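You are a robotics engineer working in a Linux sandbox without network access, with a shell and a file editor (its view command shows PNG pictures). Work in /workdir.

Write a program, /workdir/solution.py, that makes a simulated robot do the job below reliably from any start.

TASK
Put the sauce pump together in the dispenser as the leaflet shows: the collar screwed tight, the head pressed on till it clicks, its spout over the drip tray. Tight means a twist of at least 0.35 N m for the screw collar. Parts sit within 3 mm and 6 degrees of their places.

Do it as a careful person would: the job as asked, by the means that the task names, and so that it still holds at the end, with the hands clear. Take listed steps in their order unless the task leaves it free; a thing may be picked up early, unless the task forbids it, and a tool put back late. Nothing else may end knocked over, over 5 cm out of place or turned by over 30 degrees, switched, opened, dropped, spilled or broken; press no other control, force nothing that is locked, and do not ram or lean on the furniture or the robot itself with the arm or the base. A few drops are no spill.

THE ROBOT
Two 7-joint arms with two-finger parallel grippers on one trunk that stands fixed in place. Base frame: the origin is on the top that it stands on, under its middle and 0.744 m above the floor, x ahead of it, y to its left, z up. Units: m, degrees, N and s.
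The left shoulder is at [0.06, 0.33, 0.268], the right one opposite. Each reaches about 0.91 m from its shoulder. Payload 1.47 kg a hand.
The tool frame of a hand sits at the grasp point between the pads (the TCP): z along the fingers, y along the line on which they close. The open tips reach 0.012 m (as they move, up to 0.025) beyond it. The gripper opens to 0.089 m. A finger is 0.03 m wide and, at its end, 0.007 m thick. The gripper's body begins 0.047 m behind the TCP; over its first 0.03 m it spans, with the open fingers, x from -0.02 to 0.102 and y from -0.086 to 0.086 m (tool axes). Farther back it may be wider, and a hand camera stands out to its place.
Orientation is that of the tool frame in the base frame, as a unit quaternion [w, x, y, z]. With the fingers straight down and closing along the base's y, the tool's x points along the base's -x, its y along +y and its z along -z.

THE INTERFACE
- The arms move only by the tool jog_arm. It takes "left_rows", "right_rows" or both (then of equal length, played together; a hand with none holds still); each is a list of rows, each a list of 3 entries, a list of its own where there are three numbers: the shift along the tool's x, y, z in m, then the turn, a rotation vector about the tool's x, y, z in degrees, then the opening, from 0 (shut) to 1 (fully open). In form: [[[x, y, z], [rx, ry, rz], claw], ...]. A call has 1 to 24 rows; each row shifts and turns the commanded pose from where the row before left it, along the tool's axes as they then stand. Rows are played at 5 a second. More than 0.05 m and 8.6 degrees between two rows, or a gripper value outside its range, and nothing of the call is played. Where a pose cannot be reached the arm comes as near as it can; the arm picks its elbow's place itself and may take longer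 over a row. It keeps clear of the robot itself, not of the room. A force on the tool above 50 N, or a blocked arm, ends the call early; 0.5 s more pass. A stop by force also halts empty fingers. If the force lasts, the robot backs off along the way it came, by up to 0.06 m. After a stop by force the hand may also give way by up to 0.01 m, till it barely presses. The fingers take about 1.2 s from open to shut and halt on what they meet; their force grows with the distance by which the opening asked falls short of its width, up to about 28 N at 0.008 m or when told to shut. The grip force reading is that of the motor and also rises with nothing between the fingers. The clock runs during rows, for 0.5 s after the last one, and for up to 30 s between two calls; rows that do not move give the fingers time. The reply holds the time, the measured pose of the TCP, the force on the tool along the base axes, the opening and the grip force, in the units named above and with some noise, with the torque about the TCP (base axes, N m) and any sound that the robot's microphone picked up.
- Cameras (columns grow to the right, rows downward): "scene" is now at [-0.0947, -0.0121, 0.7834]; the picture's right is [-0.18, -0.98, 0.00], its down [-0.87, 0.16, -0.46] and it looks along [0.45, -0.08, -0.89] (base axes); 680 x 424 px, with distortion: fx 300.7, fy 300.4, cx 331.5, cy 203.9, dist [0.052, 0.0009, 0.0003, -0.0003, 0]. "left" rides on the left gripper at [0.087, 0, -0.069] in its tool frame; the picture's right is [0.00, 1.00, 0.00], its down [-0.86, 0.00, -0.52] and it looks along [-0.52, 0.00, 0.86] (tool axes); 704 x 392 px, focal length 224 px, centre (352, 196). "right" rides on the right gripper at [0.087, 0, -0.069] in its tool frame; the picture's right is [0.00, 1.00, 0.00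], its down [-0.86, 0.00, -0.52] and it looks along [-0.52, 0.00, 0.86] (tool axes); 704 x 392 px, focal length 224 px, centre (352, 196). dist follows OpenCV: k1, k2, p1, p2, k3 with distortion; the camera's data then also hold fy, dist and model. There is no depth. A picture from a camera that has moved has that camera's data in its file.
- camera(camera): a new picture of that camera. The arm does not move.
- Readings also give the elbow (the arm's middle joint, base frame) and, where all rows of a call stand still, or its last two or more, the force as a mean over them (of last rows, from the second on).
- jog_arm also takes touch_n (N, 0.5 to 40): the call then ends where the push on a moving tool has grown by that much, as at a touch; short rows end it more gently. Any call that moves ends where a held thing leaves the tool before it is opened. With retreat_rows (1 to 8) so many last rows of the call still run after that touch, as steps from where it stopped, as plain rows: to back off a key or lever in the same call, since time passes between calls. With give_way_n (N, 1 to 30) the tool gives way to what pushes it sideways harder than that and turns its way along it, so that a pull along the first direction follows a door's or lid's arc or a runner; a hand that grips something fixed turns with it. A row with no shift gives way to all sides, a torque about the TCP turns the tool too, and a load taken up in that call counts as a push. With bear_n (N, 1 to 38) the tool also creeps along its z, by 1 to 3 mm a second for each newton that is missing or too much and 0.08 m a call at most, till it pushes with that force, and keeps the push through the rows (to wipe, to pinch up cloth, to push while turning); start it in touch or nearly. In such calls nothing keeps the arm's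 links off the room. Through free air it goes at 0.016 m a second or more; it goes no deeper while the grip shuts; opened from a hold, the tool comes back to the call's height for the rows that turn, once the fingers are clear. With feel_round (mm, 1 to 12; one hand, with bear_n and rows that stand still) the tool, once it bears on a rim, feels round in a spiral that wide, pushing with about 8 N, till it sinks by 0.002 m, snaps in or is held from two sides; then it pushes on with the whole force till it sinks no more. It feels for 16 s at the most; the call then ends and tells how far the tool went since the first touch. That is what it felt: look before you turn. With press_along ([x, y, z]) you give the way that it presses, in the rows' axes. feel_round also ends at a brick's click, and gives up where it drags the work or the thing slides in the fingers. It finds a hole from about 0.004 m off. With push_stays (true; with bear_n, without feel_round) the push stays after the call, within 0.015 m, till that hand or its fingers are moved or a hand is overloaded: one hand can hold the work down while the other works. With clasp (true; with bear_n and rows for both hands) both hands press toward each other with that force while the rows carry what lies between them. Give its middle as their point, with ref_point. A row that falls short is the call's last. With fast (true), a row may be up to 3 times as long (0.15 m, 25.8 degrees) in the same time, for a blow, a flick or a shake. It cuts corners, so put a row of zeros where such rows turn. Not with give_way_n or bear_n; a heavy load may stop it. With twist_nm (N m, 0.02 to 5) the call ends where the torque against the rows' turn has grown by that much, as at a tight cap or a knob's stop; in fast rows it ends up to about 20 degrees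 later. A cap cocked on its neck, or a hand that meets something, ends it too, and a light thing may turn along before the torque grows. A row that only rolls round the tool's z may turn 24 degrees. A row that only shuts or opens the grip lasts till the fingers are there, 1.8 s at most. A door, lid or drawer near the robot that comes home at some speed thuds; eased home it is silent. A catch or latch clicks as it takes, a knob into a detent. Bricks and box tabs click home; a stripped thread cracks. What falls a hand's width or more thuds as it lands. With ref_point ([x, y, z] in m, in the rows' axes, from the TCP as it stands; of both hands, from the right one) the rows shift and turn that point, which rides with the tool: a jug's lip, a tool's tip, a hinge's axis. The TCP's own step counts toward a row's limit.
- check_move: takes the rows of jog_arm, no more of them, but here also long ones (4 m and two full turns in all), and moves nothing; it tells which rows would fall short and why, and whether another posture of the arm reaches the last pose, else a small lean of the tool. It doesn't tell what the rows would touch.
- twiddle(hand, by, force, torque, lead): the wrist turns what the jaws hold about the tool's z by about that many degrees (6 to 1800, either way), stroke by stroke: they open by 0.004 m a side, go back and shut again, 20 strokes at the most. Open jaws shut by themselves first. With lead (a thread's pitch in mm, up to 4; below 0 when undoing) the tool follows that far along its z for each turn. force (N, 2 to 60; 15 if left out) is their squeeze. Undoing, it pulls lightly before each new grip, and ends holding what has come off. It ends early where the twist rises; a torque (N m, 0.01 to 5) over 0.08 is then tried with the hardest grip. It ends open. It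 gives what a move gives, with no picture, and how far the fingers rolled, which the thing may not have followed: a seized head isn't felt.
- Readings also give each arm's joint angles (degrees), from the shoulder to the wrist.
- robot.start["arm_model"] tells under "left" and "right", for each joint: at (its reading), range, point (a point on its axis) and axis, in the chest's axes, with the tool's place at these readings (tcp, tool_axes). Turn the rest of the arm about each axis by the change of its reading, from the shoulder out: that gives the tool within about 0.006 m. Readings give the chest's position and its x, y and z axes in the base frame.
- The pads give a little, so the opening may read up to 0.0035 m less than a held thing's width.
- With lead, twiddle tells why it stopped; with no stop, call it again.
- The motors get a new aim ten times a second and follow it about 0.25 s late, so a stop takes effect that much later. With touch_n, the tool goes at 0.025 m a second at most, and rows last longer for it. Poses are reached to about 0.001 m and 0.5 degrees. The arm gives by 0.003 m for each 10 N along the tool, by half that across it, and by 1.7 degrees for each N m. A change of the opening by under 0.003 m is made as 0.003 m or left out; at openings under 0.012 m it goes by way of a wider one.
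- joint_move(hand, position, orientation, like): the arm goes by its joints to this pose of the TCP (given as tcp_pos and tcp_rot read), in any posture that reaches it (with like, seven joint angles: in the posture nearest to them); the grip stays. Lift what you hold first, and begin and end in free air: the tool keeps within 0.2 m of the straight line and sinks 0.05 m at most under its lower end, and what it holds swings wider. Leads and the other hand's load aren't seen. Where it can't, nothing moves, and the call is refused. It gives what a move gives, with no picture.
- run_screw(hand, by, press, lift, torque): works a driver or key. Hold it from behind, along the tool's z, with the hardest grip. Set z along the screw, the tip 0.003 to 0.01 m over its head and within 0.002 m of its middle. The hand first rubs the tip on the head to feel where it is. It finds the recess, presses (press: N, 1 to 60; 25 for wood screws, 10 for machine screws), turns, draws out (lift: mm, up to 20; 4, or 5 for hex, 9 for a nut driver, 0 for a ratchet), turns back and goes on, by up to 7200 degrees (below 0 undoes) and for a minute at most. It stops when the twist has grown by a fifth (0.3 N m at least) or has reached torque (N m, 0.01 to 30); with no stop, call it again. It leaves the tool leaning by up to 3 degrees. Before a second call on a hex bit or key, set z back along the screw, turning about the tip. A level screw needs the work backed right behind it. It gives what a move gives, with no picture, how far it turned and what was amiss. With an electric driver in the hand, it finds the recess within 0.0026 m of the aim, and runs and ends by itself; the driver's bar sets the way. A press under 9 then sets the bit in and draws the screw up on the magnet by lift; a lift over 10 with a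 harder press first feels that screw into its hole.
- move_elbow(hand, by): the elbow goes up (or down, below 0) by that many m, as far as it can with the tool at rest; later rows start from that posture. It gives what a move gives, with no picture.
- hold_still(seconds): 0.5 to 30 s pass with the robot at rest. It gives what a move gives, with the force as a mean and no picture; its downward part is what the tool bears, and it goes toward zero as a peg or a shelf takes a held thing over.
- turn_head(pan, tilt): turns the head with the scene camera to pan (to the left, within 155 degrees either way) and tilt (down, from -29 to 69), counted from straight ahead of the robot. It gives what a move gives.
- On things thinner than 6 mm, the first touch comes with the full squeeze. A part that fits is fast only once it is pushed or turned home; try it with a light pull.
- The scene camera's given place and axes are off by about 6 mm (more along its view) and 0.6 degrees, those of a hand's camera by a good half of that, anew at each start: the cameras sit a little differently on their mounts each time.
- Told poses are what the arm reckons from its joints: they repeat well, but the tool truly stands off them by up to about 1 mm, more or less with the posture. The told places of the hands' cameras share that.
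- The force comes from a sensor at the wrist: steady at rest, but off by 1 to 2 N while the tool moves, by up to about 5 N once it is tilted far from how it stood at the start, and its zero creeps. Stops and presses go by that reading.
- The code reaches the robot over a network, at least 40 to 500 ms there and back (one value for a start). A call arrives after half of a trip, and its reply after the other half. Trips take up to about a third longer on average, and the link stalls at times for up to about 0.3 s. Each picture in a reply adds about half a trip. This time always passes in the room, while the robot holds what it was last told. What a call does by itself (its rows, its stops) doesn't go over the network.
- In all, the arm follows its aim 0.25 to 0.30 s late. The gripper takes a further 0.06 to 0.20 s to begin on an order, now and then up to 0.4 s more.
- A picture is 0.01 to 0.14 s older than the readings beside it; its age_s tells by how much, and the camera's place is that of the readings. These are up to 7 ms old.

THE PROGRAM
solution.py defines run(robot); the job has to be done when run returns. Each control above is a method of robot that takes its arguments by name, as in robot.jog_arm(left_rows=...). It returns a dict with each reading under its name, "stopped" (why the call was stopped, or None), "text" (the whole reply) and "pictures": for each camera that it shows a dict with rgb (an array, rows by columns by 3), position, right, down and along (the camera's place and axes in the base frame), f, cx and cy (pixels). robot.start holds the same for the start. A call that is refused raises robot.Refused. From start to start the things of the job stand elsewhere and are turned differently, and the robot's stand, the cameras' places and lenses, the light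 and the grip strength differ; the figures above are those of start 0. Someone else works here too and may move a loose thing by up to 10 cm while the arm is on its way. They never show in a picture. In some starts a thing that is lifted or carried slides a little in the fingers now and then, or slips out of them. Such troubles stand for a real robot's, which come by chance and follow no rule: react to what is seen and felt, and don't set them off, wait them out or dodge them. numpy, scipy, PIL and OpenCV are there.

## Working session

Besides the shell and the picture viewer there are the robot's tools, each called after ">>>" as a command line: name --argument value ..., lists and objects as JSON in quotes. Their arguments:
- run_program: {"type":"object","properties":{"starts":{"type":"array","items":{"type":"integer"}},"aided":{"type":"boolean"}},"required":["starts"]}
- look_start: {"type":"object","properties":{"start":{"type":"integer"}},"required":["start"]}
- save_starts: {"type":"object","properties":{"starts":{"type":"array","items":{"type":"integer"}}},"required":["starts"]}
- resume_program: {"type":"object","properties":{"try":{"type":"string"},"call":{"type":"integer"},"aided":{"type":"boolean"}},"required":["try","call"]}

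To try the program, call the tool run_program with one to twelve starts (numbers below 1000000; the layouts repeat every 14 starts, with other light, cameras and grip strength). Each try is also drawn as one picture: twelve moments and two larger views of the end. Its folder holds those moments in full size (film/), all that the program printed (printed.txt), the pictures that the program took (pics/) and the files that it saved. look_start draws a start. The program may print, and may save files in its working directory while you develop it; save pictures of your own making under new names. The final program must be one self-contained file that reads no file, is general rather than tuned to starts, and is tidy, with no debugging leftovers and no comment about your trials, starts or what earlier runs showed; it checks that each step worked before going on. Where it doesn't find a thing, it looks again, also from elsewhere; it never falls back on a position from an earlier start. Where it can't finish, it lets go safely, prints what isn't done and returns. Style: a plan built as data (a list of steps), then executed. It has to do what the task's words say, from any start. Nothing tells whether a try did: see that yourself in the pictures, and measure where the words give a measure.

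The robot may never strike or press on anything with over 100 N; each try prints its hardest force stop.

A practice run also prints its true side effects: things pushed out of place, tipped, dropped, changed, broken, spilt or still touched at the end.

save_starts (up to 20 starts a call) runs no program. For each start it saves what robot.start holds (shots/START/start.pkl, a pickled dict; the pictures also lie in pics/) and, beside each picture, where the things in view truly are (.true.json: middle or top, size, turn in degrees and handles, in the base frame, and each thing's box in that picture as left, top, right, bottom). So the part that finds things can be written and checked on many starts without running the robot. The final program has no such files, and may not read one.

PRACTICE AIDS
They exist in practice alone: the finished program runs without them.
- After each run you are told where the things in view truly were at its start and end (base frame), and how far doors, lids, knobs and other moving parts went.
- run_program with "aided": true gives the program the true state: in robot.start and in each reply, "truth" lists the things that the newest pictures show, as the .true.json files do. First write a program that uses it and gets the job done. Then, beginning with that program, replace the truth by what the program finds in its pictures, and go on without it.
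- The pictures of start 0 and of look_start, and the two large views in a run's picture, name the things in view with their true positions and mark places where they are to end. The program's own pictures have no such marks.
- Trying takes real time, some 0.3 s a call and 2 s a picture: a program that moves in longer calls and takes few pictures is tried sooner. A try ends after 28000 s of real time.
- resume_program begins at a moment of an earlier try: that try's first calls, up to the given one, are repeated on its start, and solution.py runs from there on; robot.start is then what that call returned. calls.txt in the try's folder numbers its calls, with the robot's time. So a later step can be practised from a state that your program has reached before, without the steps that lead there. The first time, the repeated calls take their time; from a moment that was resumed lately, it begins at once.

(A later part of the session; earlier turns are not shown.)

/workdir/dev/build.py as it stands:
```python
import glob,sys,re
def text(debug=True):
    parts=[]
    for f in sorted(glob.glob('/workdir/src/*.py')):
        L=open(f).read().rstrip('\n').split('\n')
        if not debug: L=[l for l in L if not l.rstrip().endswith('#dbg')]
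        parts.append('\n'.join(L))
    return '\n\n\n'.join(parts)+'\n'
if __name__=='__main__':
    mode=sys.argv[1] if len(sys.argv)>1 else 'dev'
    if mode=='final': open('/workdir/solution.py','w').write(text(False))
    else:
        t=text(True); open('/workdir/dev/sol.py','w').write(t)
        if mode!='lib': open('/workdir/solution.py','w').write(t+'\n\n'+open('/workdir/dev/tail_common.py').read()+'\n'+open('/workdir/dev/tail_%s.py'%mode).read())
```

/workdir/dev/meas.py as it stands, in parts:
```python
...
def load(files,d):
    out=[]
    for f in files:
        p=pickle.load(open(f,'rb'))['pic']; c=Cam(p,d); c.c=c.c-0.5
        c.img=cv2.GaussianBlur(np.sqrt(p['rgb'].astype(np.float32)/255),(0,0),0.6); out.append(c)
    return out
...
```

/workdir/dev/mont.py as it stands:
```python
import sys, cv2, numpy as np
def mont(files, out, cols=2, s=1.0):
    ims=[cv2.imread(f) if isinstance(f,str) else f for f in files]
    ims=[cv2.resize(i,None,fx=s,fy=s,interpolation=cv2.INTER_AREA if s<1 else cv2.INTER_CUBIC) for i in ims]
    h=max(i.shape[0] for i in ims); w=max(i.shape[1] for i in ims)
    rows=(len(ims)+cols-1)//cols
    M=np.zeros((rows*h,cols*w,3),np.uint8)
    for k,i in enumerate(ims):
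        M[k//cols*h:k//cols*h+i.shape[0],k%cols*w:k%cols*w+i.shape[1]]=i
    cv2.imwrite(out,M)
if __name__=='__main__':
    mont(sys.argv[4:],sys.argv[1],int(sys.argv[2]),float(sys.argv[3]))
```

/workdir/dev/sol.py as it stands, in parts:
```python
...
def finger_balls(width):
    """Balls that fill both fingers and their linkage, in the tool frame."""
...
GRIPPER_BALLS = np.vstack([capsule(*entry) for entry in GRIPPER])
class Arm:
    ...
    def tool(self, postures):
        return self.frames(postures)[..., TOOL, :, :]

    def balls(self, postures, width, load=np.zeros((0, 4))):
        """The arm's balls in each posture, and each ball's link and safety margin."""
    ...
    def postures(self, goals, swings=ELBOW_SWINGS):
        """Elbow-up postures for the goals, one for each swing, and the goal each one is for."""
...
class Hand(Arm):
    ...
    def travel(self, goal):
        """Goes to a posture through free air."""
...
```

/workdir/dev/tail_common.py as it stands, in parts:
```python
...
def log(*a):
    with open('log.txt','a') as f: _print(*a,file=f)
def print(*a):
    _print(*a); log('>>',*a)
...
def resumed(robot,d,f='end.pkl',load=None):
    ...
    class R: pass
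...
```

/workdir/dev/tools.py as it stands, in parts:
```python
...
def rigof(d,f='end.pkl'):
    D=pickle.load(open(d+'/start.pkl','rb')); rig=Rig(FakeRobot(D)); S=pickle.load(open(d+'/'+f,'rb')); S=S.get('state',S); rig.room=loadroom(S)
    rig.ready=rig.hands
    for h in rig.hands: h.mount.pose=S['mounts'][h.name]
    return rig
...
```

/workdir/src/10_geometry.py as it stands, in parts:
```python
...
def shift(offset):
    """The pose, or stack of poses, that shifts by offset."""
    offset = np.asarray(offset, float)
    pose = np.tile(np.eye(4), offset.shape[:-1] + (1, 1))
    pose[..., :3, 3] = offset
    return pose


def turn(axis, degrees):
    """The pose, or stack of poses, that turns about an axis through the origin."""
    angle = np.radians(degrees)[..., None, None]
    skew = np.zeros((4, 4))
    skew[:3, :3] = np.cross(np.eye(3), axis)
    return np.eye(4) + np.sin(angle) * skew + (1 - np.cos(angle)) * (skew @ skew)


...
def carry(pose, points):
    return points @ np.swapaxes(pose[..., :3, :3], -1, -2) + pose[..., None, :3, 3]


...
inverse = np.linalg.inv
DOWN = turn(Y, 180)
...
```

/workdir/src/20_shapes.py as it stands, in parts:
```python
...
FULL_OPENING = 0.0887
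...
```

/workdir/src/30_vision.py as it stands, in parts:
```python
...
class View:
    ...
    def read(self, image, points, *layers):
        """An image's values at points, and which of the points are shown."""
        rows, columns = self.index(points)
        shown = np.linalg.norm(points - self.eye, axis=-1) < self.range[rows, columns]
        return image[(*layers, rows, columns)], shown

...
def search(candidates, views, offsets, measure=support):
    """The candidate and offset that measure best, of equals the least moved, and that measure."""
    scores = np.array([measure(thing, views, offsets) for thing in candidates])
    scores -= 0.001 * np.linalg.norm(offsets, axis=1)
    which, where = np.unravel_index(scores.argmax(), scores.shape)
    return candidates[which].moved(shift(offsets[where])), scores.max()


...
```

```bash
cd /workdir; awk '/DONE drop the ball/{p=1} p' runs/043_start272/log.txt | grep -v "picture\|dispenser \[\|sought\|review" | grep -v "travel.*None$" | cut -c1-175 | sed -n '24,46p'; echo ======275; awk '/DONE slide/{p=1} p' runs/043_start275/log.txt | grep -v "picture\|dispenser \[\|sought\|inspect\|glide" | grep -v "travel.*None$" | cut -c1-175 | head -30; echo =====273;  awk '/DONE drop the ball/{p=1} p' runs/043_start273/log.txt | grep "errand\|>>\|lost at\|DONE put" | cut -c1-160 | head -14
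```

```text
   glide [-10.2  -0.  -17.6] off [-0.1  0.6 -0.7] [0. 0. 0.] F [-0.9  0.8  0.7] q [ 93.  48. -34.  74.  56.  78.  62.]  
errand spring right False 7.0 tilt 90 lean 90 [ 84.  60. -31.  51.  52.  94.  53.] [  45.    7.    0.  126.   -0.   47. -139.]
   glide [20.1 -2.5 68.2] off [10.5 -1.2 45. ] [-0.   0.2  0.4] F [-1.1  0.5  0.7] q [ 84.  59. -29.  54.  51.  90.  52.]  
   glide [16.7 -1.6 55.7] off [13.6 -0.7 56.6] [-0.   0.2 -0.6] F [-0.8  0.5  0.9] q [ 84.  59. -29.  54.  51.  90.  52.]  
   glide [23.3 -1.8 75.2] off [17.7 -0.7 76.7] [-0.   0.2 -0.6] F [-0.9  0.7  0.7] q [ 84.  59. -29.  54.  51.  90.  52.]  
>> Trying to put the spring into the barrel: the fingers did not get down to the spring.
   glide [-11.6   0.  -20. ] off [0.1 0.5 1. ] [ 0.1 -0.1  0.1] F [-0.9  0.7  1. ] q [ 84.  58. -29.  52.  50.  92.  54.]  
errand spring right False 8.0 tilt 90 lean 90 [56. 59. 31. 54.  2. 82. 71.] [   9.   19.   34.  113.   -1.   63. -140.]
   glide [22.1 -2.6 66.8] off [10.8 -1.  48.6] [-0.  -0.1 -3.4] F [-1.1  0.5  0.9] q [57. 61. 30. 53.  2. 81. 69.]  
   glide [18.5 -2.1 58.2] off [13.2 -0.8 59.7] [-0.  -0.1 -0.4] F [-0.7  0.6  1. ] q [57. 61. 30. 53.  2. 81. 70.]  
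   glide [25.1 -2.5 77.7] off [17.2 -0.8 79.8] [-0.  -0.1 -0.4] F [-1.   0.5  0.9] q [57. 61. 30. 53.  2. 81. 70.]  
>> Trying to put the spring into the barrel: the fingers did not get down to the spring.
   glide [-10.    0.  -17.4] off [-0.1  0.1 -0.1] [0. 0. 0.] F [-1.   0.4  0.8] q [57. 60. 31. 52.  2. 83. 70.]  
errand spring right False 8.5 tilt 90 lean 90 [ 87.  72. -61.  39.  79. 107.  50.] [  45.    7.    0.  126.   -0.   47. -141.]
   glide [11.1 -2.4 72.8] off [ 7.1  0.3 16.9] [0.1 0.1 0.6] F [-0.9  0.6  0.7] q [ 94.  72. -59.  50.  78. 101.  46.]  
   glide [ 3.5 -0.6 30.6] off [12.3  0.5 28.3] [ 0.1 -0.1 -0.4] F [-1.   0.6  0.9] q [ 93.  72. -59.  50.  78. 101.  46.]  
   glide [ 6.6 -1.4 52.1] off [20.3  0.5 48.4] [ 0.1 -0.1 -0.4] F [-0.7  0.8  0.9] q [ 93.  72. -59.  50.  78. 101.  46.]  
>> Trying to put the spring into the barrel: the fingers did not get down to the spring.
   glide [ -8.5   1.8 -53.5] off [-0.5 -0.3  0.4] [-0.   0.1 -0.5] F [-1.   0.6  0.6] q [ 88.  70. -58.  42.  76. 105.  50.]  
errand spring right False 8.6 tilt 90 lean 90 [ 48.  72.  62.  43. -28.  91.  78.] [   9.   19.   34.  112.   -2.   64. -142.]
   glide [10.6 -3.  73.7] off [ 7.4  0.  17.9] [-0.2 -0.1  0.6] F [-0.8  0.6  1.1] q [ 46.  74.  61.  53. -29.  82.  80.]  
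   glide [ 4.3 -0.8 31.4] off [12.   0.3 29.3] [-0.1 -0.1 -0.5] F [-0.9  0.4  1. ] q [ 45.  74.  61.  54. -29.  82.  80.]  
   glide [ 7.4 -1.6 52.8] off [20.   0.3 49.4] [-0.1 -0.1 -0.5] F [-0.9  0.6  1.3] q [ 45.  74.  61.  54. -29.  82.  80.]  
======275
DONE slide the portion ring onto the stem t=407
errand head right True 2.7 tilt 10 lean 0 [102. -23. -25. 155.  -1.  42. 117.] [ 73.   8.   0. 105. -11.  69. -80.]
   review head 0.49 [ 0.9  0.3 -0.3] ('err', [0.7, -0.7, -0.8], 'lean 0.0/0', 'yaw 1')
   review head 0.49 [-1.   1.1  0.2] ('err', [-0.2, 0.5, -0.6], 'lean 0.0/0', 'yaw 1')
   gripped head 0.036 27.8 [ 0.4 -0.4  1.1]
   lost at [0.1066 0.0102 0.1146] stopped in row 4 (right hand): the held thing left the tool; the commanded pose is now the measured one 0.0
>> Trying to press the head on till it clicks: the head has slipped out of the fingers.
errand head left shove 4.8 tilt 140 lean 180 [ 83.  24.  -1. 104.   9.  91.  11.] [ 78.  21.  -0. 108.   7.  91.   8.]
   review head 0.27 [-0.8 -0.1  0.3] ('err', [-0.0, 0.6, -0.7], 'lean 180.0/180', 'yaw -178')
   review head 0.33 [ 0.3 -0.3  0.1] ('err', [0.2, 0.3, -0.5], 'lean 180.0/180', 'yaw -178')
>> Trying to press the head on till it clicks: I cannot find the head.
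>> Trying to press the head on till it clicks: I cannot find the head.
errand head left shove 4.5 tilt 140 lean 180 [ 75.  18.  -1. 113.  18.  86.  21.] [ 70.  12.  -0. 121.  15.  85.  18.]
   review head 0.2 [ 0.1  0.1 -0.4] ('err', [0.0, 0.4, -0.7], 'lean 180.0/180', 'yaw -179')
   review head 0.27 [ 0.1 -0.  -0. ] ('err', [0.2, 0.6, -0.8], 'lean 180.0/180', 'yaw -178')
>> Trying to press the head on till it clicks: no hand can take the head where it lies.
>> Trying to press the head on till it clicks: no hand can take the head where it lies.
>> Trying to press the head on till it clicks: no hand can take the head where it lies.
>> Trying to press the head on till it clicks: no hand can take the head where it lies.
>> Trying to press the head on till it clicks: no hand can take the head where it lies.
>> Trying to press the head on till it clicks: no hand can take the head where it lies.
>> Trying to press the head on till it clicks: no hand can take the head where it lies.
>> Not done: press the head on till it clicks; point the spout over the drip tray; take the hands clear.
=====273
errand spring right False 6.9 tilt 90 lean 90 [ 62.  35.   0.  86.   0.  59. -10.] [ 65.  -1.  -0. 136.   0.  44.  29.]
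   lost at [0.2368 0.0495 0.1046] stopped (right hand): the held thing left the tool; the commanded pose is now the measured one 0.0
>> Trying to put the spring into the barrel: the spring has slipped out of the fingers.
errand spring left True 9.2 tilt 30 lean 90 [160.  63. -68. 101.   7.  87. 116.] [39. 21. -0. 92. -4. 96. -8.]
>> Trying to put the spring into the barrel: there is no free way for the left arm.
errand spring left True 12.5 tilt 30 lean 90 [160.  63. -68. 101.   7.  87. 116.] [39. 21. -0. 92. -4. 96. -8.]
>> Trying to put the spring into the barrel: there is no free way for the left arm.
errand spring left True 15.8 tilt 30 lean 90 [160.  63. -68. 101.   7.  87. 116.] [39. 21. -0. 92. -4. 96. -8.]
>> Trying to put the spring into the barrel: there is no free way for the left arm.
errand spring left True 5.4 tilt 45 lean 90 [  63.   -1.   -2.  145.   61.   54. -133.] [ 49.  29.  -0.  87. -20. 105. -26.]
DONE put the spring into the barrel t=310
errand plunger right True 1.7 tilt 0 lean 0 [ 60.  41.   0.  71.   0.  69. 105.] [ 50.  14.  -0. 102.   0.  64.  97.]
errand collar right True 2.1 tilt 0 lean 0 [ 75.  11.   0. 120.   0.  49.  76.] [ 50.  13.  -0. 100.   0.  67.  67.]
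errand portion ring right True 2.5 tilt 0 lean 0 [68. 45.  0. 70.  0. 66. 53.] [ 50.  13.  -0. 101.   0.  66.  37.]
```

```bash
cd /workdir; cat src/40_body.py src/72_finding.py
```

```text
# ---------------------------------------------------------------- the robot's body

# Capsules in mm.  Links: (link, end, end, radius) of the right arm stretched upward.
LINKS = (
    (0, (0, 0, 10), (0, 0, 150), 48), (0, (-50, 0, 45), (-85, 0, 45), 25),
    (1, (0, 0, 160), (0, -8, 240), 47), (1, (0, -22, 268), (0, 35, 268), 52),
    (2, (0, 78, 268), (0, 78, 375), 48), (2, (0, 60, 385), (0, 0, 390), 48),
    (2, (0, 0, 400), (0, 0, 450), 46), (3, (0, 0, 450), (52, 30, 550), 46),
    (3, (52, 35, 561), (52, -15, 561), 46), (4, (52, -58, 561), (0, -50, 615), 44),
    (4, (-15, -50, 630), (-25, 5, 640), 46), (4, (-25, 0, 640), (-25, 0, 745), 46),
    (5, (-25, -10, 760), (-25, -55, 820), 32), (5, (-25, -55, 830), (-25, -50, 903), 38),
    (6, (-25, -20, 903), (-25, 20, 903), 44), (6, (-25, 0, 903), (-101, 0, 905), 45),
    (6, (-101, 0, 895), (-101, 0, 965), 44))
# The gripper with its camera, in the tool frame.
GRIPPER = (
    ((0, 0, -170), (0, 0, -150), 40), ((0, 48, -165), (0, 48, -165), 12),
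    ((0, -48, -165), (0, -48, -165), 12), ((0, -14, -125), (0, 14, -125), 40),
    ((0, -22, -92), (0, 22, -92), 31), ((0, -30, -67), (0, 30, -67), 23),
    ((-36, 0, -92), (-36, 0, -108), 20), ((88, -4, -80), (88, 4, -80), 19),
    ((35, 0, -122), (80, 0, -87), 9))
MAST = (((0, 0, 10), (0, 0, 65), 50), ((35, 0, 120), (-70, 0, 120), 35),
        ((-10, 0, 130), (-150, 0, 740), 25))
HEAD_BALL = (-0.14, 0, 0.78, 0.12)
TOOL = 7
LINK_MARGIN, GRIPPER_MARGIN, FINGER_MARGIN = 0.012, 0.006, 0.0005
ELBOW_SWINGS = (0, -30, 30, -60, 60)


def capsule(one, other, radius):
    """Balls (x, y, z, radius in m) that fill a capsule given in mm."""
    count = int(np.ceil(np.linalg.norm(np.subtract(one, other)) / (0.8 * radius))) + 1
    return np.c_[np.linspace(one, other, count), np.full(count, radius)] / 1000


def finger_balls(width):
    """Balls that fill both fingers and their linkage, in the tool frame."""
    y, z = 500 * width, 1000 * fingertip(width)
    plate = grid(np.linspace(-11, 11, 4), [y + 4], np.linspace(z - 36, z - 4, 5), [4]) / 1000
    back = grid((-6, 6), [y + 8], (z - 24, z - 33), [7]) / 1000
    knuckles = np.linspace((0, y + 12, z - 48, 14), (0, y + 30, z - 78, 14), 4) / 1000
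    one = np.vstack([plate, back, knuckles, (0, y / 2000 + 0.035, -0.08, 0.014)])
    return np.vstack([one, one * (1, -1, 1, 1)])


def filling(shape):
    """Balls that fill a part, in its own frame."""
    balls = []
    for solid in shape.solids:
        low, high = solid.corners.min(0), solid.corners.max(0)
        radius = (high - low).min() / 2
        counts = np.ceil((high - low) / radius - 1.01).astype(int)
        balls.append(grid(*map(np.linspace, low + radius, high - radius, counts), [radius]))
    return np.vstack(balls)


def gaps(balls, others):
    """For each ball, the gap to the nearest of the others."""
    a, b = balls[..., :3].astype(np.float32), others[..., :3].astype(np.float32)
    square = a @ np.swapaxes(-2 * b, -1, -2)
    square += (a * a).sum(-1)[..., None] + 1e-6
    square += (b * b).sum(-1)[..., None, :]
    distance = np.sqrt(square, out=square)
    distance -= others[..., None, :, 3]
    return distance.min(-1) - balls[..., 3]


MAST_BALLS = np.vstack([capsule(*entry) for entry in MAST])
GRIPPER_BALLS = np.vstack([capsule(*entry) for entry in GRIPPER])


class Arm:
    """Kinematics and bulk of one arm.  Postures are rows of seven joint angles."""

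    def __init__(self, model, chest):
        self.limits = np.array(model["range"], float)
        self.axes, self.points, undo = [], [], np.eye(4)
        for axis, point, angle in zip(unit(np.array(model["axis"])), model["point"] + chest,
                                      model["at"]):
            self.axes.append(undo[:3, :3] @ axis)
            self.points.append(carry(undo, point[None])[0])
            undo = undo @ shift(point) @ turn(axis, -angle) @ shift(-point)
        self.axes, self.points = np.array(self.axes), np.array(self.points)
        axes = Rotation.from_matrix(np.transpose(model["tool_axes"])).as_matrix()
        self.stretched = undo @ frame(axes, model["tcp"] + chest)
        self.base = self.points[0] * (1, 1, 0)
        mirror = (1, -np.sign(self.base[1]), 1, 1)
        capsules = [capsule(*entry[1:]) * mirror + np.r_[self.base, 0] for entry in LINKS]
        self.link_balls = np.vstack(capsules)
        self.link_of = np.repeat([entry[0] for entry in LINKS], [len(c) for c in capsules])
        self.column = np.vstack([capsule((0, 0, 10), (0, 0, 240), 50), (0, 0, 0.28, 0.068)])
        self.column[:, :3] += self.base

    def frames(self, postures):
        """How each link has moved from the stretched posture; last, the tool's pose."""
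        frames = [np.broadcast_to(np.eye(4), postures.shape[:-1] + (4, 4))]
        for joint, (axis, point) in enumerate(zip(self.axes, self.points)):
            motion = turn(axis, postures[..., joint])
            motion[..., :3, 3] = point - motion[..., :3, :3] @ point
            frames.append(frames[-1] @ motion)
        frames[TOOL] = frames[TOOL] @ self.stretched
        return np.stack(frames, -3)

    def tool(self, postures):
        return self.frames(postures)[..., TOOL, :, :]

    def balls(self, postures, width, load=np.zeros((0, 4))):
        """The arm's balls in each posture, and each ball's link and safety margin."""
        groups = (self.link_balls, GRIPPER_BALLS, finger_balls(width), load)
        balls = np.vstack(groups)
        links = np.r_[self.link_of, [TOOL] * (len(balls) - len(self.link_of))]
        margins = np.repeat((LINK_MARGIN, GRIPPER_MARGIN, FINGER_MARGIN, 0), list(map(len, groups)))
        frames = self.frames(postures)
        placed = np.tile(balls, postures.shape[:-1] + (1, 1))
        for link in range(1, TOOL + 1):
            own = links == link
            placed[..., own, :3] = carry(frames[..., link, :, :], balls[own, :3])
        return placed, links, margins

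    def solve(self, goals, postures, freedom=np.ones(7), rounds=8):
        """Postures near the given ones that put the tool at the goals, and which are usable."""
        for _ in range(rounds):
            frames = self.frames(postures)
            tool, rotations = frames[:, TOOL], frames[:, :TOOL, :3, :3]
            axes = np.einsum("njab,jb->nja", rotations, self.axes)
            points = np.einsum("njab,jb->nja", rotations, self.points) + frames[:, :TOOL, :3, 3]
            slope = np.concatenate([np.cross(axes, tool[:, None, :3, 3] - points), 0.2 * axes], 2)
            slope *= freedom[:, None]
            turned = Rotation.from_matrix(goals[:, :3, :3] @ tool[:, :3, :3].transpose(0, 2, 1))
            error = np.c_[goals[:, :3, 3] - tool[:, :3, 3], 0.2 * turned.as_rotvec()]
            miss = np.linalg.norm(error, axis=1)
            damping = (1e-5 + 0.1 * miss ** 2)[:, None, None] * np.eye(6)
            square = slope.transpose(0, 2, 1) @ slope
            step = slope @ np.linalg.solve(square + damping, error[..., None])
            postures = postures + np.degrees(step[..., 0]) * freedom
        return postures, miss < 5e-4

    def postures(self, goals, swings=ELBOW_SWINGS):
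        """Elbow-up postures for the goals, one for each swing, and the goal each one is for."""
        which = np.repeat(np.arange(len(goals)), len(swings))
        goals, swing = goals[which], np.tile(swings, len(goals))
        wrist = goals[:, :3, 3] - 0.2465 * goals[:, :3, 2] - self.base
        reach, way = np.hypot(wrist[:, 0], wrist[:, 1]), self.axes[0, 2]
        shoulder = np.interp(reach, (0.15, 0.7), (-45, 45))
        elbow = np.interp(reach, (0.15, 0.7), (150, 55))
        seeds = np.c_[way * (heading(wrist) + swing), shoulder, -way * swing, elbow, 0 * swing,
                      180 - shoulder - elbow, 0 * swing]
        roll = heading((inverse(self.tool(seeds)) @ goals)[:, :3, 0])
        seeds[:, 6] = roll * (self.axes[6] @ self.stretched[:3, 2])
        postures, reached = self.solve(goals, seeds, np.array([1, 1, 0.05, 1, 1, 1, 1]), 16)
        postures = wrap(postures)
        usable = reached & np.isfinite(self.strain(postures))
        return postures[usable], which[usable]

    def strain(self, postures):
        """The cost of awkward postures; infinite near a joint's end, stretched or wrist-locked."""
        room = np.minimum(postures - self.limits[:, 0], self.limits[:, 1] - postures).min(-1)
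        room = np.minimum.reduce([room - 14, postures[..., 3] - 30, abs(postures[..., 5]) - 10])
        cost = np.exp(-np.maximum(room, 0) / 12) + (abs(postures[..., [2, 4]]).sum(-1) / 120) ** 2
        return np.where(room > 0, cost, np.inf)
# ---------------------------------------------------------------- finding the parts

TILE = 0.03
CAP = Shape("head without its spout", HEAD.solids[:2])
# The least likeness that is believed; the parts that are surest to tell come first.
BELIEF = {RING: .27, HEAD: .25, COLLAR: .33, BARREL: .28, PLUNGER: .29, SPRING: .34, BALL: .4}
UPRIGHT = (0, 0)
# How else each part may come to rest: how far it then leans, and toward which of its sides.
FALLEN = {HEAD: ((82, 82), (82, -82), (180, 0)), RING: ((90, 0),), COLLAR: ((90, 0), (180, 0)),
          BARREL: ((86.3, 0),), PLUNGER: ((97.7, 0),), SPRING: ((90, 0),), BALL: ()}


def likeness(thing, views, offsets=IN_PLACE):
    """How well the views bear out a part, shifted by each offset."""
    if thing.shape is SPRING:
        return sparkle(thing, views, offsets, 0.8)
    edges = support(thing, views, offsets, 0.6)
    if thing.shape is BALL:
        return sparkle(thing, views, offsets, 0.8) * np.minimum(0.5 + 2 * edges, 1)
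    if thing.shape in (RING, HEAD, CAP):
        return edges * np.minimum(verdure(thing, views, offsets) / 0.5, 1)
    return edges


def facing(views, point, count=4):
    """The views that show a place best."""
    def distance(view):
        return np.linalg.norm(point - view.eye)

    around = point + patch(0.015, 0.005)
    views = sorted((view for view in views if view.shows(around).sum() > 4), key=distance)
    return [view for view in views[:count] if distance(view) < min(0.52, distance(views[0]) + 0.12)]


def in_plain_sight(thing, view, distance):
    """Whether the view shows nearly all of the thing from no farther than the distance."""
    return (np.linalg.norm(thing.middle - view.eye) < distance
            and view.shows(view.outline(thing)[0]).mean() > 0.75)


def stirred_tiles(room, views, height):
    """The counter's tiles over which the views agree on something at a height, surest first."""
    cells = room.cells(0.006, border=0.02) + (height + 0.003) * Z
    votes = np.zeros((2, len(cells)))
    for view in views:
        reach = 0.015 * view.focal[0] / max(view.eye[2] - cells[0, 2], 0.11)
        stir, shown = view.read(view.stir(reach), cells)
        weight = shown * sharpness(np.linalg.norm(cells - view.eye, axis=1))
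        votes += [weight * stir, weight]
    votes = votes[0] / (votes[1] + 0.1) - 0.4
    tiles, which = np.unique(np.rint(cells[votes > 0, :2] / TILE), axis=0, return_inverse=True)
    tiles = tiles[np.argsort(-np.bincount(which.ravel(), votes[votes > 0] ** 2))]
    return np.c_[tiles * TILE, np.full(len(tiles), room.top)]


def settled(room, thing):
    """The part set down on the floor under it."""
    return thing.moved(shift((room.floor(thing.middle) - thing.corners[:, 2].min()) * Z))


def swivelled(thing, angles):
    """The thing turned by each angle about the upright through its middle."""
    return [thing.moved(shift(thing.middle) @ turn(Z, angle) @ shift(-thing.middle))
            for angle in angles]


def pinned(room, thing, views, reach=0.004):
    """A part fitted to the views from near its pose, and its likeness."""
    views = facing(views, thing.middle + thing.shape.height / 2 * Z)
    turns = [0] if lean(thing.pose) < 5 and thing.shape is not HEAD else span(-12, 12, 4)
    for step in (reach / 4, 0.0004):
        things = [settled(room, turned) for turned in swivelled(thing, turns)]
        thing, _ = search(things, views, patch(4 * step, step), likeness)
        turns = turns[::2] / 4 if len(turns) > 1 else turns
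    if thing.shape not in (BALL, SPRING):
        thing = align(thing, views, slack(.001, .001, .0003, rz=2), reaches=(2, 1.5, 1.5))
    return thing, likeness(thing, views)[0]


def resting(shape, rest):
    """A part about the origin in a way of resting; the head, for a start, without its spout."""
    model, (slope, side) = CAP if shape is HEAD else shape, rest
    return Thing(model, turn(Y, slope) @ turn(Z, -side) @ shift(-model.height / 2 * Z))


def spotted(room, shape, rest, views, tiles):
    """The best pose on the tiles for a part in a way of resting, and its likeness."""
    headings = range(0, 180 if shape in (RING, SPRING) else 360, 15) if rest[0] % 180 else [0]
    found = [(None, 0)]
    for tile in tiles:
        thing = settled(room, resting(shape, rest).moved(shift(tile)))
        near = facing(views, thing.middle + np.ptp(thing.corners[:, 2]) / 2 * Z, 3)
        found.append(search(swivelled(thing, headings), near, patch(TILE / 2, 0.003), likeness))
    found.sort(key=lambda entry: -entry[1])
    for k, (thing, score) in enumerate(found[:3]):
        if score > 0.5 * BELIEF[shape]:
            if shape is HEAD:
                spouts = swivelled(Thing(HEAD, thing.pose), range(0, 360, 5))
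                thing, _ = search(spouts, facing(views, thing.middle), patch(0.002, 0.002))
            found[k] = pinned(room, thing, views)
    return likeliest(found[:3])


def sought(room, shape, rests, views):
    """The best pose in the views for a part in one of the ways of resting, and its likeness."""
    found = []
    for rest in rests:
        tiles = stirred_tiles(room, views, np.ptp(resting(shape, rest).corners[:, 2]) - 0.003)
        found.append(spotted(room, shape, rest, views, tiles if rest == UPRIGHT else tiles[:12]))
    thing, score = likeliest(found)
    if score > BELIEF[shape] and UPRIGHT in rests:
        for rest in FALLEN[shape]:
            other, rival = spotted(room, shape, rest, views, [thing.middle])
            if rival > 1.1 * score:
                thing, score = other, rival
    return thing, score


def blank_out(room, views, shape, sparing=None):
    """Blanks out in the views all that is known and could be taken for a part of that shape."""
    things = [thing for thing in room.things if thing.shape is not shape]
    things.append(Thing(FITTINGS, room.dispenser.pose))
    if shape in (BARREL, PLUNGER, COLLAR):  # these are told by their edges alone
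        things += [Thing(FOOTPLATE, foot.pose) for foot in room.feet]
    for view in views:
        view.cover(things, sparing=sparing)


def recognise(room, views, shapes):
    """Searches the views for those parts: notes the ones that are sure, and guesses at the rest."""
    guesses = {}
    for fallen, shape in itertools.product((False, True), BELIEF):
        if shape in shapes and shape not in room.loose:
            blank_out(room, views, shape)
            thing, score = sought(room, shape, FALLEN[shape] if fallen else [UPRIGHT], views)
            log("   sought", shape.name, thing and int(lean(thing.pose)), round(score, 2), thing and thing.middle)  #dbg
            if score > 0.75 * BELIEF[shape]:
                guesses.setdefault(shape, thing)
            if score > BELIEF[shape]:
                blank_out(room, views, shape, thing)
                reach = 0.32 * (score / BELIEF[shape]) ** 0.5
                witnesses = sum(in_plain_sight(thing, view, reach)
                                for view in facing(views, thing.middle))
                doubtful = lean(thing.pose) > 45 or (shape is SPRING and shape in room.lost)
                if witnesses >= (2 if doubtful else 1):
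                    room.loose[shape] = thing
    return [thing for shape, thing in guesses.items() if shape not in room.loose]


def review(room, views, target):
    """Fits the target part to new views; seeks it and its neighbours if the last lacks them."""
    for shape, thing in list(room.loose.items()):
        blank_out(room, views, shape, thing)
        near = np.linalg.norm(thing.middle - views[-1].eye) < 0.25
        if shape is target or (near and views[-1].shows(thing.corners).mean() > 0.85):
            fitted, _ = pinned(room, thing, views)
            score = likeness(fitted, views[-1:])[0]
            log("   review", shape.name, round(score, 2), ((fitted.middle - thing.middle) * 1000).round(1), wrong(fitted))  #dbg
            if score < (0.75 if shape is target else 0.5) * BELIEF[shape]:
                room.lose(shape)
                recognise(room, views[-1:], {shape})
            elif shape is target:
                room.loose[shape] = fitted
```

```bash
cd /workdir; cat > dev/t74.py <<'E'
from tools import *
# at the "hand head" picture: where the head's axis would land against the true stem
for d in sorted(glob.glob('runs/04[23]*')+glob.glob('runs/03[3-7]*')):
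    if not os.path.exists(d+'/log.txt'): continue
    L=open(d+'/log.txt').read().split('\n')
    for i,l in enumerate(L):
        if 'picture' in l and 'hand head' in l:
            n=int(l.split()[1]); D=pickle.load(open(d+'/v%03d.pkl'%n,'rb')); T={t['name']:t for t in D['truth']}
            try: N=pickle.load(open(d+'/v%03d.pkl'%(n+1),'rb'))
            except: continue
            for k in range(n-1,0,-1):
                for t in pickle.load(open(d+'/v%03d.pkl'%k,'rb'))['truth']: T.setdefault(t['name'],t)
            if 'pump plunger' not in T or 'screw collar' not in T: continue
            low=[m.split()[2] for m in L[i:i+12] if 'lowered to' in m]
            h=T['pump head']; ax=np.array(h['centre'])-0.0345*turn(Z,h['yaw']-90)[:3,0]
            mine=carry(D['carrier']@D['load'][1],np.array([[0,0,.0145]]))[0]
            land=N['state']['dispenser'][:3,3]+ax-mine; p=T['pump plunger']; c=T['screw collar']
            print(d[5:8],d[-3:],low,'miss',((land-p['centre'])[:2]*1000).round(1),'stem-collar',((np.array(p['centre'])-c['centre'])[:2]*1000).round(1),p['tilt'],end=' | ')
E
python dev/t74.py
```

```text
033 152 ['0.1722'] miss [-1.7 -0.3] stem-collar [2. 0.] 4 | 033 154 ['0.1662'] miss [-0.8 -1.2] stem-collar [0. 0.] 0 | 033 169 ['0.1681'] miss [ 0.2 -0.6] stem-collar [0. 0.] 1 | 033 171 ['0.1689'] miss [ 0.1 -1.2] stem-collar [0. 0.] 1 | 033 173 ['0.17'] miss [0.7 0.3] stem-collar [-1.  0.] 0 | 034 174 ['0.1682'] miss [ 0.  -0.4] stem-collar [0. 0.] 0 | 034 175 ['0.1694'] miss [1.  0.2] stem-collar [0. 0.] 0 | 034 176 ['0.169'] miss [ 0.7 -1.9] stem-collar [0. 0.] 0 | 034 177 ['0.1693'] miss [1.  1.3] stem-collar [0. 0.] 1 | 034 178 ['0.1691'] miss [ 0.7 -1.4] stem-collar [0. 1.] 0 | 034 179 ['0.1663'] miss [-0.8 -1.4] stem-collar [1. 0.] 0 | 034 180 ['0.1685']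 miss [-0.6 -0.8] stem-collar [0. 0.] 0 | 034 181 ['0.1683'] miss [ 0.3 -0.6] stem-collar [0. 0.] 1 | 034 183 ['0.1715'] miss [ 0.7 -1. ] stem-collar [-1.  0.] 2 | 034 184 ['0.1676'] miss [0. 0.] stem-collar [0. 0.] 0 | 034 187 ['0.1687'] miss [0.1 0.6] stem-collar [-1.  0.] 0 | 035 174 ['0.1684'] miss [-1.1  2.1] stem-collar [ 0. -1.] 0 | 035 181 ['0.1716'] miss [-1.5 -0.4] stem-collar [1. 0.] 2 | 036 185 ['0.1668'] miss [-0.8 -1.1] stem-collar [1. 0.] 1 | 036 188 ['0.1665'] miss [0.4 1.1] stem-collar [ 0. -1.] 0 | 037 240 ['0.168'] miss [-0.2 -0.1] stem-collar [0. 0.] 0 | 037 241 ['0.166'] miss [-0.9 -0.8] stem-collar [1. 0.] 0 | 037 242 ['0.1683'] miss [-0.6 -0.6] stem-collar [0. 0.] 0 | 037 243 ['0.1679'] miss [-0.8 -1. ] stem-collar [0. 0.] 1 | 037 244 ['0.1687'] miss [-0.2  0.1] stem-collar [0. 0.] 0 | 037 245 ['0.1665'] miss [-1.1  0.7] stem-collar [0. 0.] 0 | 037 247 ['0.1694'] miss [ 1.3 -1.1] stem-collar [1. 0.] 0 | 037 248 ['0.1661'] miss [-0.8 -0.5] stem-collar [1. 0.] 1 | 037 249 ['0.1694'] miss [-0.6  0.4] stem-collar [0. 0.] 1 | 037 250 ['0.1658'] miss [-2.2 -0.3] stem-collar [1. 0.] 0 | 042 252 ['0.169'] miss [-1.6 -1. ] stem-collar [0. 0.] 0 | 042 253 ['0.1686'] miss [-0.3  0.5] stem-collar [0. 0.] 0 | 042 254 ['0.1669'] miss [-0.6  1. ] stem-collar [0. 0.] 0 | 042 255 ['0.1698'] miss [0.8 0.5] stem-collar [ 0. -1.] 1 | 042 257 ['0.1689'] miss [ 1.5 -0.6] stem-collar [-1.  0.] 0 | 042 258 ['0.1661'] miss [ 0.7 -0.7] stem-collar [0. 0.] 0 | 042 259 ['0.1684'] miss [-0.4 -0.1] stem-collar [0. 0.] 0 | 042 260 ['0.1681'] miss [-0.5  0.7] stem-collar [0. 0.] 1 | 042 261 ['0.1696'] miss [-0.1 -1.9] stem-collar [1. 0.] 0 | 042 262 ['0.1682'] miss [ 1.5 -0.2] stem-collar [0. 0.] 1 | 042 264 ['0.1653'] miss [-0.4  0.1] stem-collar [0. 0.] 1 | 042 265 ['0.1664'] miss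 [-0.5 -0.5] stem-collar [0. 0.] 0 | 043 262 ['0.1682'] miss [-0.3 -0. ] stem-collar [1. 0.] 0 | 043 266 ['0.1685'] miss [-0.5 -0.2] stem-collar [0. 0.] 0 | 043 267 ['0.1661'] miss [-0.1 -0.1] stem-collar [0. 0.] 0 | 043 268 ['0.1673'] miss [ 0.1 -0.3] stem-collar [0. 0.] 0 | 043 269 ['0.1707'] miss [ 0.5 -2. ] stem-collar [0. 0.] 2 | 043 269 ['0.1721'] miss [ 0.6 -2.1] stem-collar [1. 1.] 4 | 043 269 ['0.1715'] miss [ 0.  -1.5] stem-collar [1. 1.] 3 | 043 270 ['0.1682'] miss [-0.2 -0.8] stem-collar [0. 1.] 0 | 043 271 ['0.1691'] miss [0.  1.4] stem-collar [ 0. -1.] 0 | 043 273 ['0.1673'] miss [-0.4  0.7] stem-collar [0. 0.] 0 | 043 274 ['0.1667'] miss [ 0.2 -1.4] stem-collar [0. 0.] 0 | 043 276 ['0.168'] miss [-1.3 -0.7] stem-collar [1. 0.] 0 | 
```

```bash
cd /workdir; cat > dev/t75.py <<'E'
from tools import *
import re
d='runs/043_start272'; rig=rigof(d); Lh,R=rig.hands; q={}
for l in open(d+'/log.txt'):
    if l.startswith('   travel'):
        g=[np.array(x.split(),float) for x in re.findall(r'\[([^\]]*)\]',l)]; q[l.split()[1]]=g[0]+g[1]
        if 'refused' not in l: continue
        me=g[0]; tag='refused'
    elif l.startswith('   glide'):
        g=[np.array(x.split(),float) for x in re.findall(r'\[([^\]]*)\]',l)]
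        if np.linalg.norm(g[1])<10 or 'stopped' in l: continue
        me=g[4]; tag='short'
    else: continue
    a,la,ma=R.balls(me,.036); b,lb,mb=Lh.balls(q['left'],.06)
    G=np.linalg.norm(a[:,None,:3]-b[:,:3],axis=2)-a[:,3:]-b[:,3]
    out=[]
    for k in range(4):
        i,j=np.unravel_index(np.where(lb==k,G,9).argmin(),G.shape); out.append('L%d-%d(%s) %.0f'%(k,la[i],(carry(inverse(R.tool(me)),a[i:i+1,:3])[0]*1000).round().astype(int),G[i,j]*1000))
    print(tag,R.tool(me)[:3,3].round(3),q['left'].round()[:2],*out)
E
python dev/t75.py | uniq | cut -c1-220
```

```text
refused [0.165 0.313 0.128] [-45. -34.] L0-7([-11  22  20]) 34 L1-7([-36   0 -92]) 31 L2-7([ -36    0 -108]) 14 L3-6([ -42   66 -247]) 160
refused [0.16  0.313 0.131] [-45. -34.] L0-7([-11  22  20]) 30 L1-7([-36   0 -92]) 26 L2-7([ -36    0 -108]) 10 L3-6([ -27   74 -247]) 170
refused [0.168 0.313 0.127] [-45. -34.] L0-7([-11  22  20]) 37 L1-7([-36   0 -92]) 34 L2-7([ -36    0 -108]) 17 L3-6([  -1   79 -247]) 200
short [0.166 0.309 0.097] [ -0. -50.] L0-7([-11  22  20]) 38 L1-7([-36   0 -92]) 55 L2-7([ -36    0 -108]) 81 L3-6([ -55   56 -247]) 229
short [0.172 0.314 0.106] [ -0. -50.] L0-7([-11 -22  20]) 40 L1-7([-11 -22  12]) 61 L2-7([-36   0 -92]) 88 L3-4([-144  185 -247]) 240
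short [0.167 0.316 0.101] [ -0. -50.] L0-7([-11 -22  20]) 34 L1-7([-36   0 -92]) 57 L2-7([-36   0 -92]) 87 L3-7([ -36    0 -108]) 254
short [0.167 0.316 0.101] [ -0. -50.] L0-7([-11 -22  20]) 35 L1-7([-36   0 -92]) 57 L2-7([-36   0 -92]) 87 L3-7([ -36    0 -108]) 254
short [0.16  0.318 0.076] [ -0. -50.] L0-7([-11 -22  20]) 28 L1-7([-36   0 -92]) 50 L2-4([-161  167 -217]) 63 L3-4([-161  167 -217]) 204
short [0.172 0.317 0.076] [ -0. -50.] L0-7([-11 -22  20]) 40 L1-7([-36   0 -92]) 62 L2-4([-161  167 -217]) 69 L3-4([-161  167 -217]) 211
short [0.165 0.317 0.072] [ -0. -50.] L0-7([-11 -22  20]) 33 L1-7([-36   0 -92]) 54 L2-7([ -36    0 -108]) 99 L3-7([ -36    0 -108]) 269
short [0.17  0.312 0.069] [ -0. -50.] L0-7([-11 -22  20]) 37 L1-7([-36   0 -92]) 59 L2-7([ -36    0 -108]) 103 L3-7([ -36    0 -108]) 275
short [0.177 0.317 0.078] [ -0. -50.] L0-7([-11 -22  20]) 45 L1-7([-36   0 -92]) 66 L2-7([ -36    0 -108]) 105 L3-6([ -57   54 -247]) 255
short [0.175 0.313 0.078] [ -0. -50.] L0-7([-11 -22  20]) 42 L1-7([-36   0 -92]) 64 L2-7([ -36    0 -108]) 103 L3-6([ -58   53 -247]) 255
short [0.177 0.317 0.078] [ -0. -50.] L0-7([-11 -22  20]) 45 L1-7([-36   0 -92]) 66 L2-7([ -36    0 -108]) 105 L3-6([ -58   53 -247]) 255
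```

```bash
cd /workdir; ls dev/tail_*; grep -l check_move dev/*.py; cat dev/tail_res.py; grep -c . runs/043_start272/calls.txt; grep -n "joint_move" runs/043_start272/calls.txt | tail -3 | cut -c1-200; tail -3 runs/043_start272/calls.txt | cut -c1-200
```

```text
dev/tail_a.py
dev/tail_b.py
dev/tail_chk.py
dev/tail_common.py
dev/tail_drop.py
dev/tail_ends.py
dev/tail_main.py
dev/tail_odd.py
dev/tail_res.py
dev/tail_survey.py
dev/exp.py
dev/tail_chk.py
def run(robot):
    if robot.start['time']<400:
        rig=resumed(robot,'runs/037_start251','v035.pkl'); rig.room.lost[SPRING]=np.array([0,-.07,0]); go_on(rig,7,8)
    else:
        rig=resumed(robot,'runs/037_start246','v043.pkl'); go_on(rig,11)
262
252:252 471.9 s joint_move
253:253 473.3 s joint_move
254:254 475.2 s joint_move
260 481.0 s jog_arm
261 481.9 s jog_arm
262 483.3 s jog_arm
```

```bash
cd /workdir; cat dev/tail_chk.py; grep -l "short\|keeps clear\|robot itself" runs/*/log.txt | head; for f in $(grep -l "robot itself\|own body" runs/*/log.txt runs/*/printed.txt | head -2); do head -c 1200 $f; done
```

```text
def run(robot):
    D=pickle.load(open('/workdir/runs/037_start251/start.pkl','rb'))
    class R: pass
    r=R(); r.start=D; rig=Rig(r); rig.robot=robot; rig.call('hold_still',seconds=0.5)
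    h=rig.hands[0]; h.claw=.056/FULL_OPENING
    def say(tag):
        t=rig.reply['text']; print(tag,h.pose[:3,3],h.posture.round(1),h.reading('force'),rig.reply['stopped'],[k for k in rig.reply if not k.startswith(('left_','right_','chest','head','time','text','pictures','truth','stopped'))],[l[:330] for l in t.split('\n') if 'short' in l or 'body' in l or 'limit' in l])
    say('start'); goal=shift([0,.0044,-.0201])@frame(turn(Z,2.6)[:3,:3]@h.pose[:3,:3],h.pose[:3,3])
    m=inverse(h.pose)@goal
    print(robot.check_move(left_rows=[[m[:3,3].tolist(),Rotation.from_matrix(m[:3,:3]).as_rotvec(degrees=True).tolist(),h.claw]])['text'][:300])
    h.glide(goal); say('same')
    h.glide(goal,0.003); say('small rows')
    h.glide(shift([0,.004,-.015])@goal,0.003,touch_n=4); say('on')
runs/038_start251/log.txt
runs/039_start251/log.txt
```

```bash
cd /workdir; head -c 900 runs/039_start251/log.txt; cat > dev/tail_chk.py <<'E'
def run(robot):
    rig=resumed(robot,'runs/043_start272'); L,R=rig.hands; out=[]
    def row(m,claw): return [m[:3,3].tolist(),Rotation.from_matrix(m[:3,:3]).as_rotvec(degrees=True).tolist(),claw]
    R.travel(R.postures((shift((.3,.25,.2))@DOWN)[None],[0])[0][0])
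    for az in (0,-45,-90,-135):
      for z in (.02,.06):
        for tilt,spin in ((0,0),(0,90),(30,0),(30,90),(50,0),(50,90)):
          for w in (0,.036):
            if z>.03 and (w==0 or az%90): continue
            # the fingers lean toward the base; with spin 0 the camera is on the far side
            A=shift(L.base+z*Z)@turn(Z,az); P=lambda r:A@shift(r*X)@turn(Y,tilt)@turn(Z,180+spin)@DOWN
            poses=[R.pose,shift(.1*Z)@P(.2)]+[P(r) for r in np.linspace(.18,.06,21)]
            try: t=robot.check_move(right_rows=[row(inverse(a)@b,w/FULL_OPENING) for a,b in zip(poses,poses[1:])])
            except robot.Refused as e: t={'text':'refused '+str(e)}
            out.append((az,z,tilt,spin,w,np.array(poses[1:]),{k:v for k,v in t.items() if k not in ('pictures','truth')}))
    pickle.dump((L.posture,out),open('chk.pkl','wb')); log(out[4][-1])
E
python dev/build.py chk
```

```text
>> start [ 0.0088 -0.0796  0.0596] [ 31.   31.5  64.7 127.3 -24.9  54.5  50.1] [-0.6  0.1  0.5] None [] []
>> left hand would fall short: row 1 (row 1: the arm would meet the robot's body; short by 0.021 m and 3.0 degrees; no clear posture reaches the last pose from here; it does with the tool turned by [-4.0, -14.0, -3.0] degrees about the base axes)
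   glide [ 1.4 -2.1 20.4] off [ 0.  -4.4 20.1] [ 0.   0.  -2.6] F [-0.4  0.1  0.3] q [ 31.  32.  65. 127. -25.  54.  50.]  
>> same [ 0.0088 -0.0796  0.0596] [ 31.   31.5  64.7 127.3 -24.9  54.5  50.1] [-0.4  0.1  0.3] None ['left hand out of reach, approached as far as the arm can', "left joints allow a turn about the tool's z of"] ["left hand out of reach, approached as far as the arm can: row 1 (row 1: the arm would meet the robot's body; short by 0.021 m and 3.0 degrees)"]
   glide [ 1.4 -2.1 20.4] off [ 0.  -4.4 20.1] [ 0.   0.  -2.6] 
```

>>> resume_program --try "043_start272" --call 262 --aided true

```text
start 272: the program ran to its end; ended at 498 s after 63 calls; force stops 0; side effects: none; picture: runs/044_start272/film.png
truly, at the start (base frame, m): pump barrel middle [0.584, 0.22, 0.046], turned 135.0 degrees; valve ball middle [0.647, 0.403, 0.0], turned 126.0 degrees; pump spring middle [0.205, 0.223, 0.003], turned 53.0 degrees; pump plunger middle [0.12, 0.097, 0.025], turned -47.0 degrees; portion ring middle [0.359, 0.318, 0.0], turned -147.0 degrees; screw collar middle [0.06, -0.16, 0.007], turned 30.0 degrees; pump head middle [0.026, 0.133, 0.007], turned -106.0 degrees; sauce pump leaflet middle [0.573, -0.039, 0.125], turned -127.0 degrees; drying stand middle [0.523, 0.291, 0.024], turned -147.0 degrees
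truly, at the end (base frame, m): pump barrel middle [0.336, 0.129, 0.066], turned 108.0 degrees; pump spring middle [0.139, 0.314, 0.003], turned 17.0 degrees; pump plunger middle [0.12, 0.097, 0.025], turned -47.0 degrees; portion ring middle [0.359, 0.318, 0.0], turned -147.0 degrees; screw collar middle [0.06, -0.16, 0.007], turned 30.0 degrees; pump head middle [0.026, 0.133, 0.007], turned -106.0 degrees; drying stand middle [0.523, 0.291, 0.024], turned -147.0 degrees; sauce pump leaflet middle [0.573, -0.039, 0.125], turned -127.0 degrees
```

```bash
cd /workdir; tail -1 runs/044_start272/log.txt | cut -c1-700; cat > dev/t76.py <<'E'
from tools import *
import re
ql,O=pickle.load(open(sys.argv[1]+'/chk.pkl','rb')); rig=rigof('runs/043_start272'); L,R=rig.hands
for az,z,tilt,spin,w,P,t in O:
    m=re.search(r'\(row (\d+): ([^;]*); short by ([\d.]+)',t['text'])
    if not m: print(az,z,tilt,spin,w,t['text'][:50]); continue
    k=int(m.group(1))-1; p=P[k]; r=np.hypot(*(p[:2,3]-L.base[:2]))
    b=np.vstack([GRIPPER_BALLS,finger_balls(w)]); c=b.copy(); c[:,:3]=carry(p,b[:,:3]); g=np.hypot(*(c[:,:2]-L.base[:2]).T)-c[:,3]; j=g.argmin()
    print(az,z,tilt,spin,w,'r%.0f'%(r*1000),'near %.0f z%.0f'%(g[j]*1000,c[j,2]*1000),m.group(2)[-9:],end=' | ')
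E
python dev/t76.py runs/044_start272
```

```text
{'stopped': None, 'text': 'right hand would fall short: row 1, 2, 3, 4, 5, 6, 7, 8, 9, 10, 11, 12, 13, 14, 15, 16, 17, 18, 19, 20, 21, 22 (row 1: joint 7 at its end (1 is at the shoulder); short by 0.056 m and 84.0 degrees; no clear posture reaches the last pose from here)', 'right hand would fall short': 'row 1, 2, 3, 4, 5, 6, 7, 8, 9, 10, 11, 12, 13, 14, 15, 16, 17, 18, 19, 20, 21, 22 (row 1: joint 7 at its end (1 is at the shoulder); short by 0.056 m and 84.0 degrees; no clear posture reaches the last pose from here)'}
0 0.02 0 0 0 r200 near 144 z212 shoulder) | 0 0.02 0 0 0.036 r200 near 144 z212 shoulder) | 0 0.02 0 90 0 r156 near 96 z185 ot's body | 0 0.02 0 90 0.036 r156 near 94 z74 ot's body | 0 0.02 30 0 0 r200 near 176 z108 shoulder) | 0 0.02 30 0 0.036 r200 near 178 z108 shoulder) | 0 0.02 30 90 0 r200 near 182 z104 stretched | 0 0.02 30 90 0.036 r200 near 167 z113 stretched | 0 0.02 50 0 0 r200 near 173 z115 shoulder) | 0 0.02 50 0 0.036 r200 near 175 z115 shoulder) | 0 0.02 50 90 0 r200 near 178 z110 stretched | 0 0.02 50 90 0.036 r200 near 166 z124 stretched | 0 0.06 0 0 0.036 r200 near 144 z252 shoulder) | 0 0.06 0 90 0.036 r144 near 82 z114 ot's body | 0 0.06 30 0 0.036 r200 near 178 z148 shoulder) | 0 0.06 30 90 0.036 r200 near 167 z153 stretched | 0 0.06 50 0 0.036 r200 near 175 z155 shoulder) | 0 0.06 50 90 0.036 r200 near 166 z164 stretched | -45 0.02 0 0 0 r200 near 144 z212 shoulder) | -45 0.02 0 0 0.036 r200 near 144 z212 shoulder) | -45 0.02 0 90 0 r150 near 90 z185 ot's body | -45 0.02 0 90 0.036 r150 near 88 z74 ot's body | -45 0.02 30 0 0 r200 near 176 z108 shoulder) | -45 0.02 30 0 0.036 r200 near 178 z108 shoulder) | -45 0.02 30 90 0 r114 near 96 z4 ot's body | -45 0.02 30 90 0.036 r114 near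 81 z13 ot's body | -45 0.02 50 0 0 r200 near 173 z115 shoulder) | -45 0.02 50 0 0.036 r200 near 175 z115 shoulder) | -45 0.02 50 90 0 r114 near 92 z10 ot's body | -45 0.02 50 90 0.036 r114 near 80 z24 ot's body | -90 0.02 0 0 0 r200 near 144 z212 other arm | -90 0.02 0 0 0.036 r200 near 144 z212 other arm | -90 0.02 0 90 0 r200 near 140 z285 other arm | -90 0.02 0 90 0.036 r200 near 138 z174 other arm | -90 0.02 30 0 0 r180 near 156 z8 ot's body | -90 0.02 30 0 0.036 r180 near 158 z8 ot's body | -90 0.02 30 90 0 r200 near 182 z104 shoulder) | -90 0.02 30 90 0.036 r200 near 167 z113 shoulder) | -90 0.02 50 0 0 r180 near 153 z15 ot's body | -90 0.02 50 0 0.036 r180 near 155 z15 ot's body | -90 0.02 50 90 0 r102 near 80 z10 ot's body | -90 0.02 50 90 0.036 r102 near 68 z24 ot's body | -90 0.06 0 0 0.036 r200 near 144 z252 other arm | -90 0.06 0 90 0.036 r200 near 138 z214 other arm | -90 0.06 30 0 0.036 r200 near 178 z148 other arm | -90 0.06 30 90 0.036 r200 near 167 z153 shoulder) | -90 0.06 50 0 0.036 r180 near 155 z55 ot's body | -90 0.06 50 90 0.036 r102 near 68 z64 ot's body | -135 0.02 0 0 0 r200 near 144 z212 other arm | -135 0.02 0 0 0.036 r200 near 144 z212 other arm | -135 0.02 0 90 0 r200 near 140 z285 other arm | -135 0.02 0 90 0.036 r200 near 138 z174 other arm | -135 0.02 30 0 0 r200 near 176 z108 other arm | -135 0.02 30 0 0.036 r200 near 178 z108 other arm | -135 0.02 30 90 0 r200 near 182 z104 other arm | -135 0.02 30 90 0.036 r200 near 167 z113 other arm | -135 0.02 50 0 0 r200 near 173 z115 other arm | -135 0.02 50 0 0.036 r200 near 175 z115 other arm | -135 0.02 50 90 0 r200 near 178 z110 other arm | -135 0.02 50 90 0.036 r200 near 166 z124 other arm | 
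```

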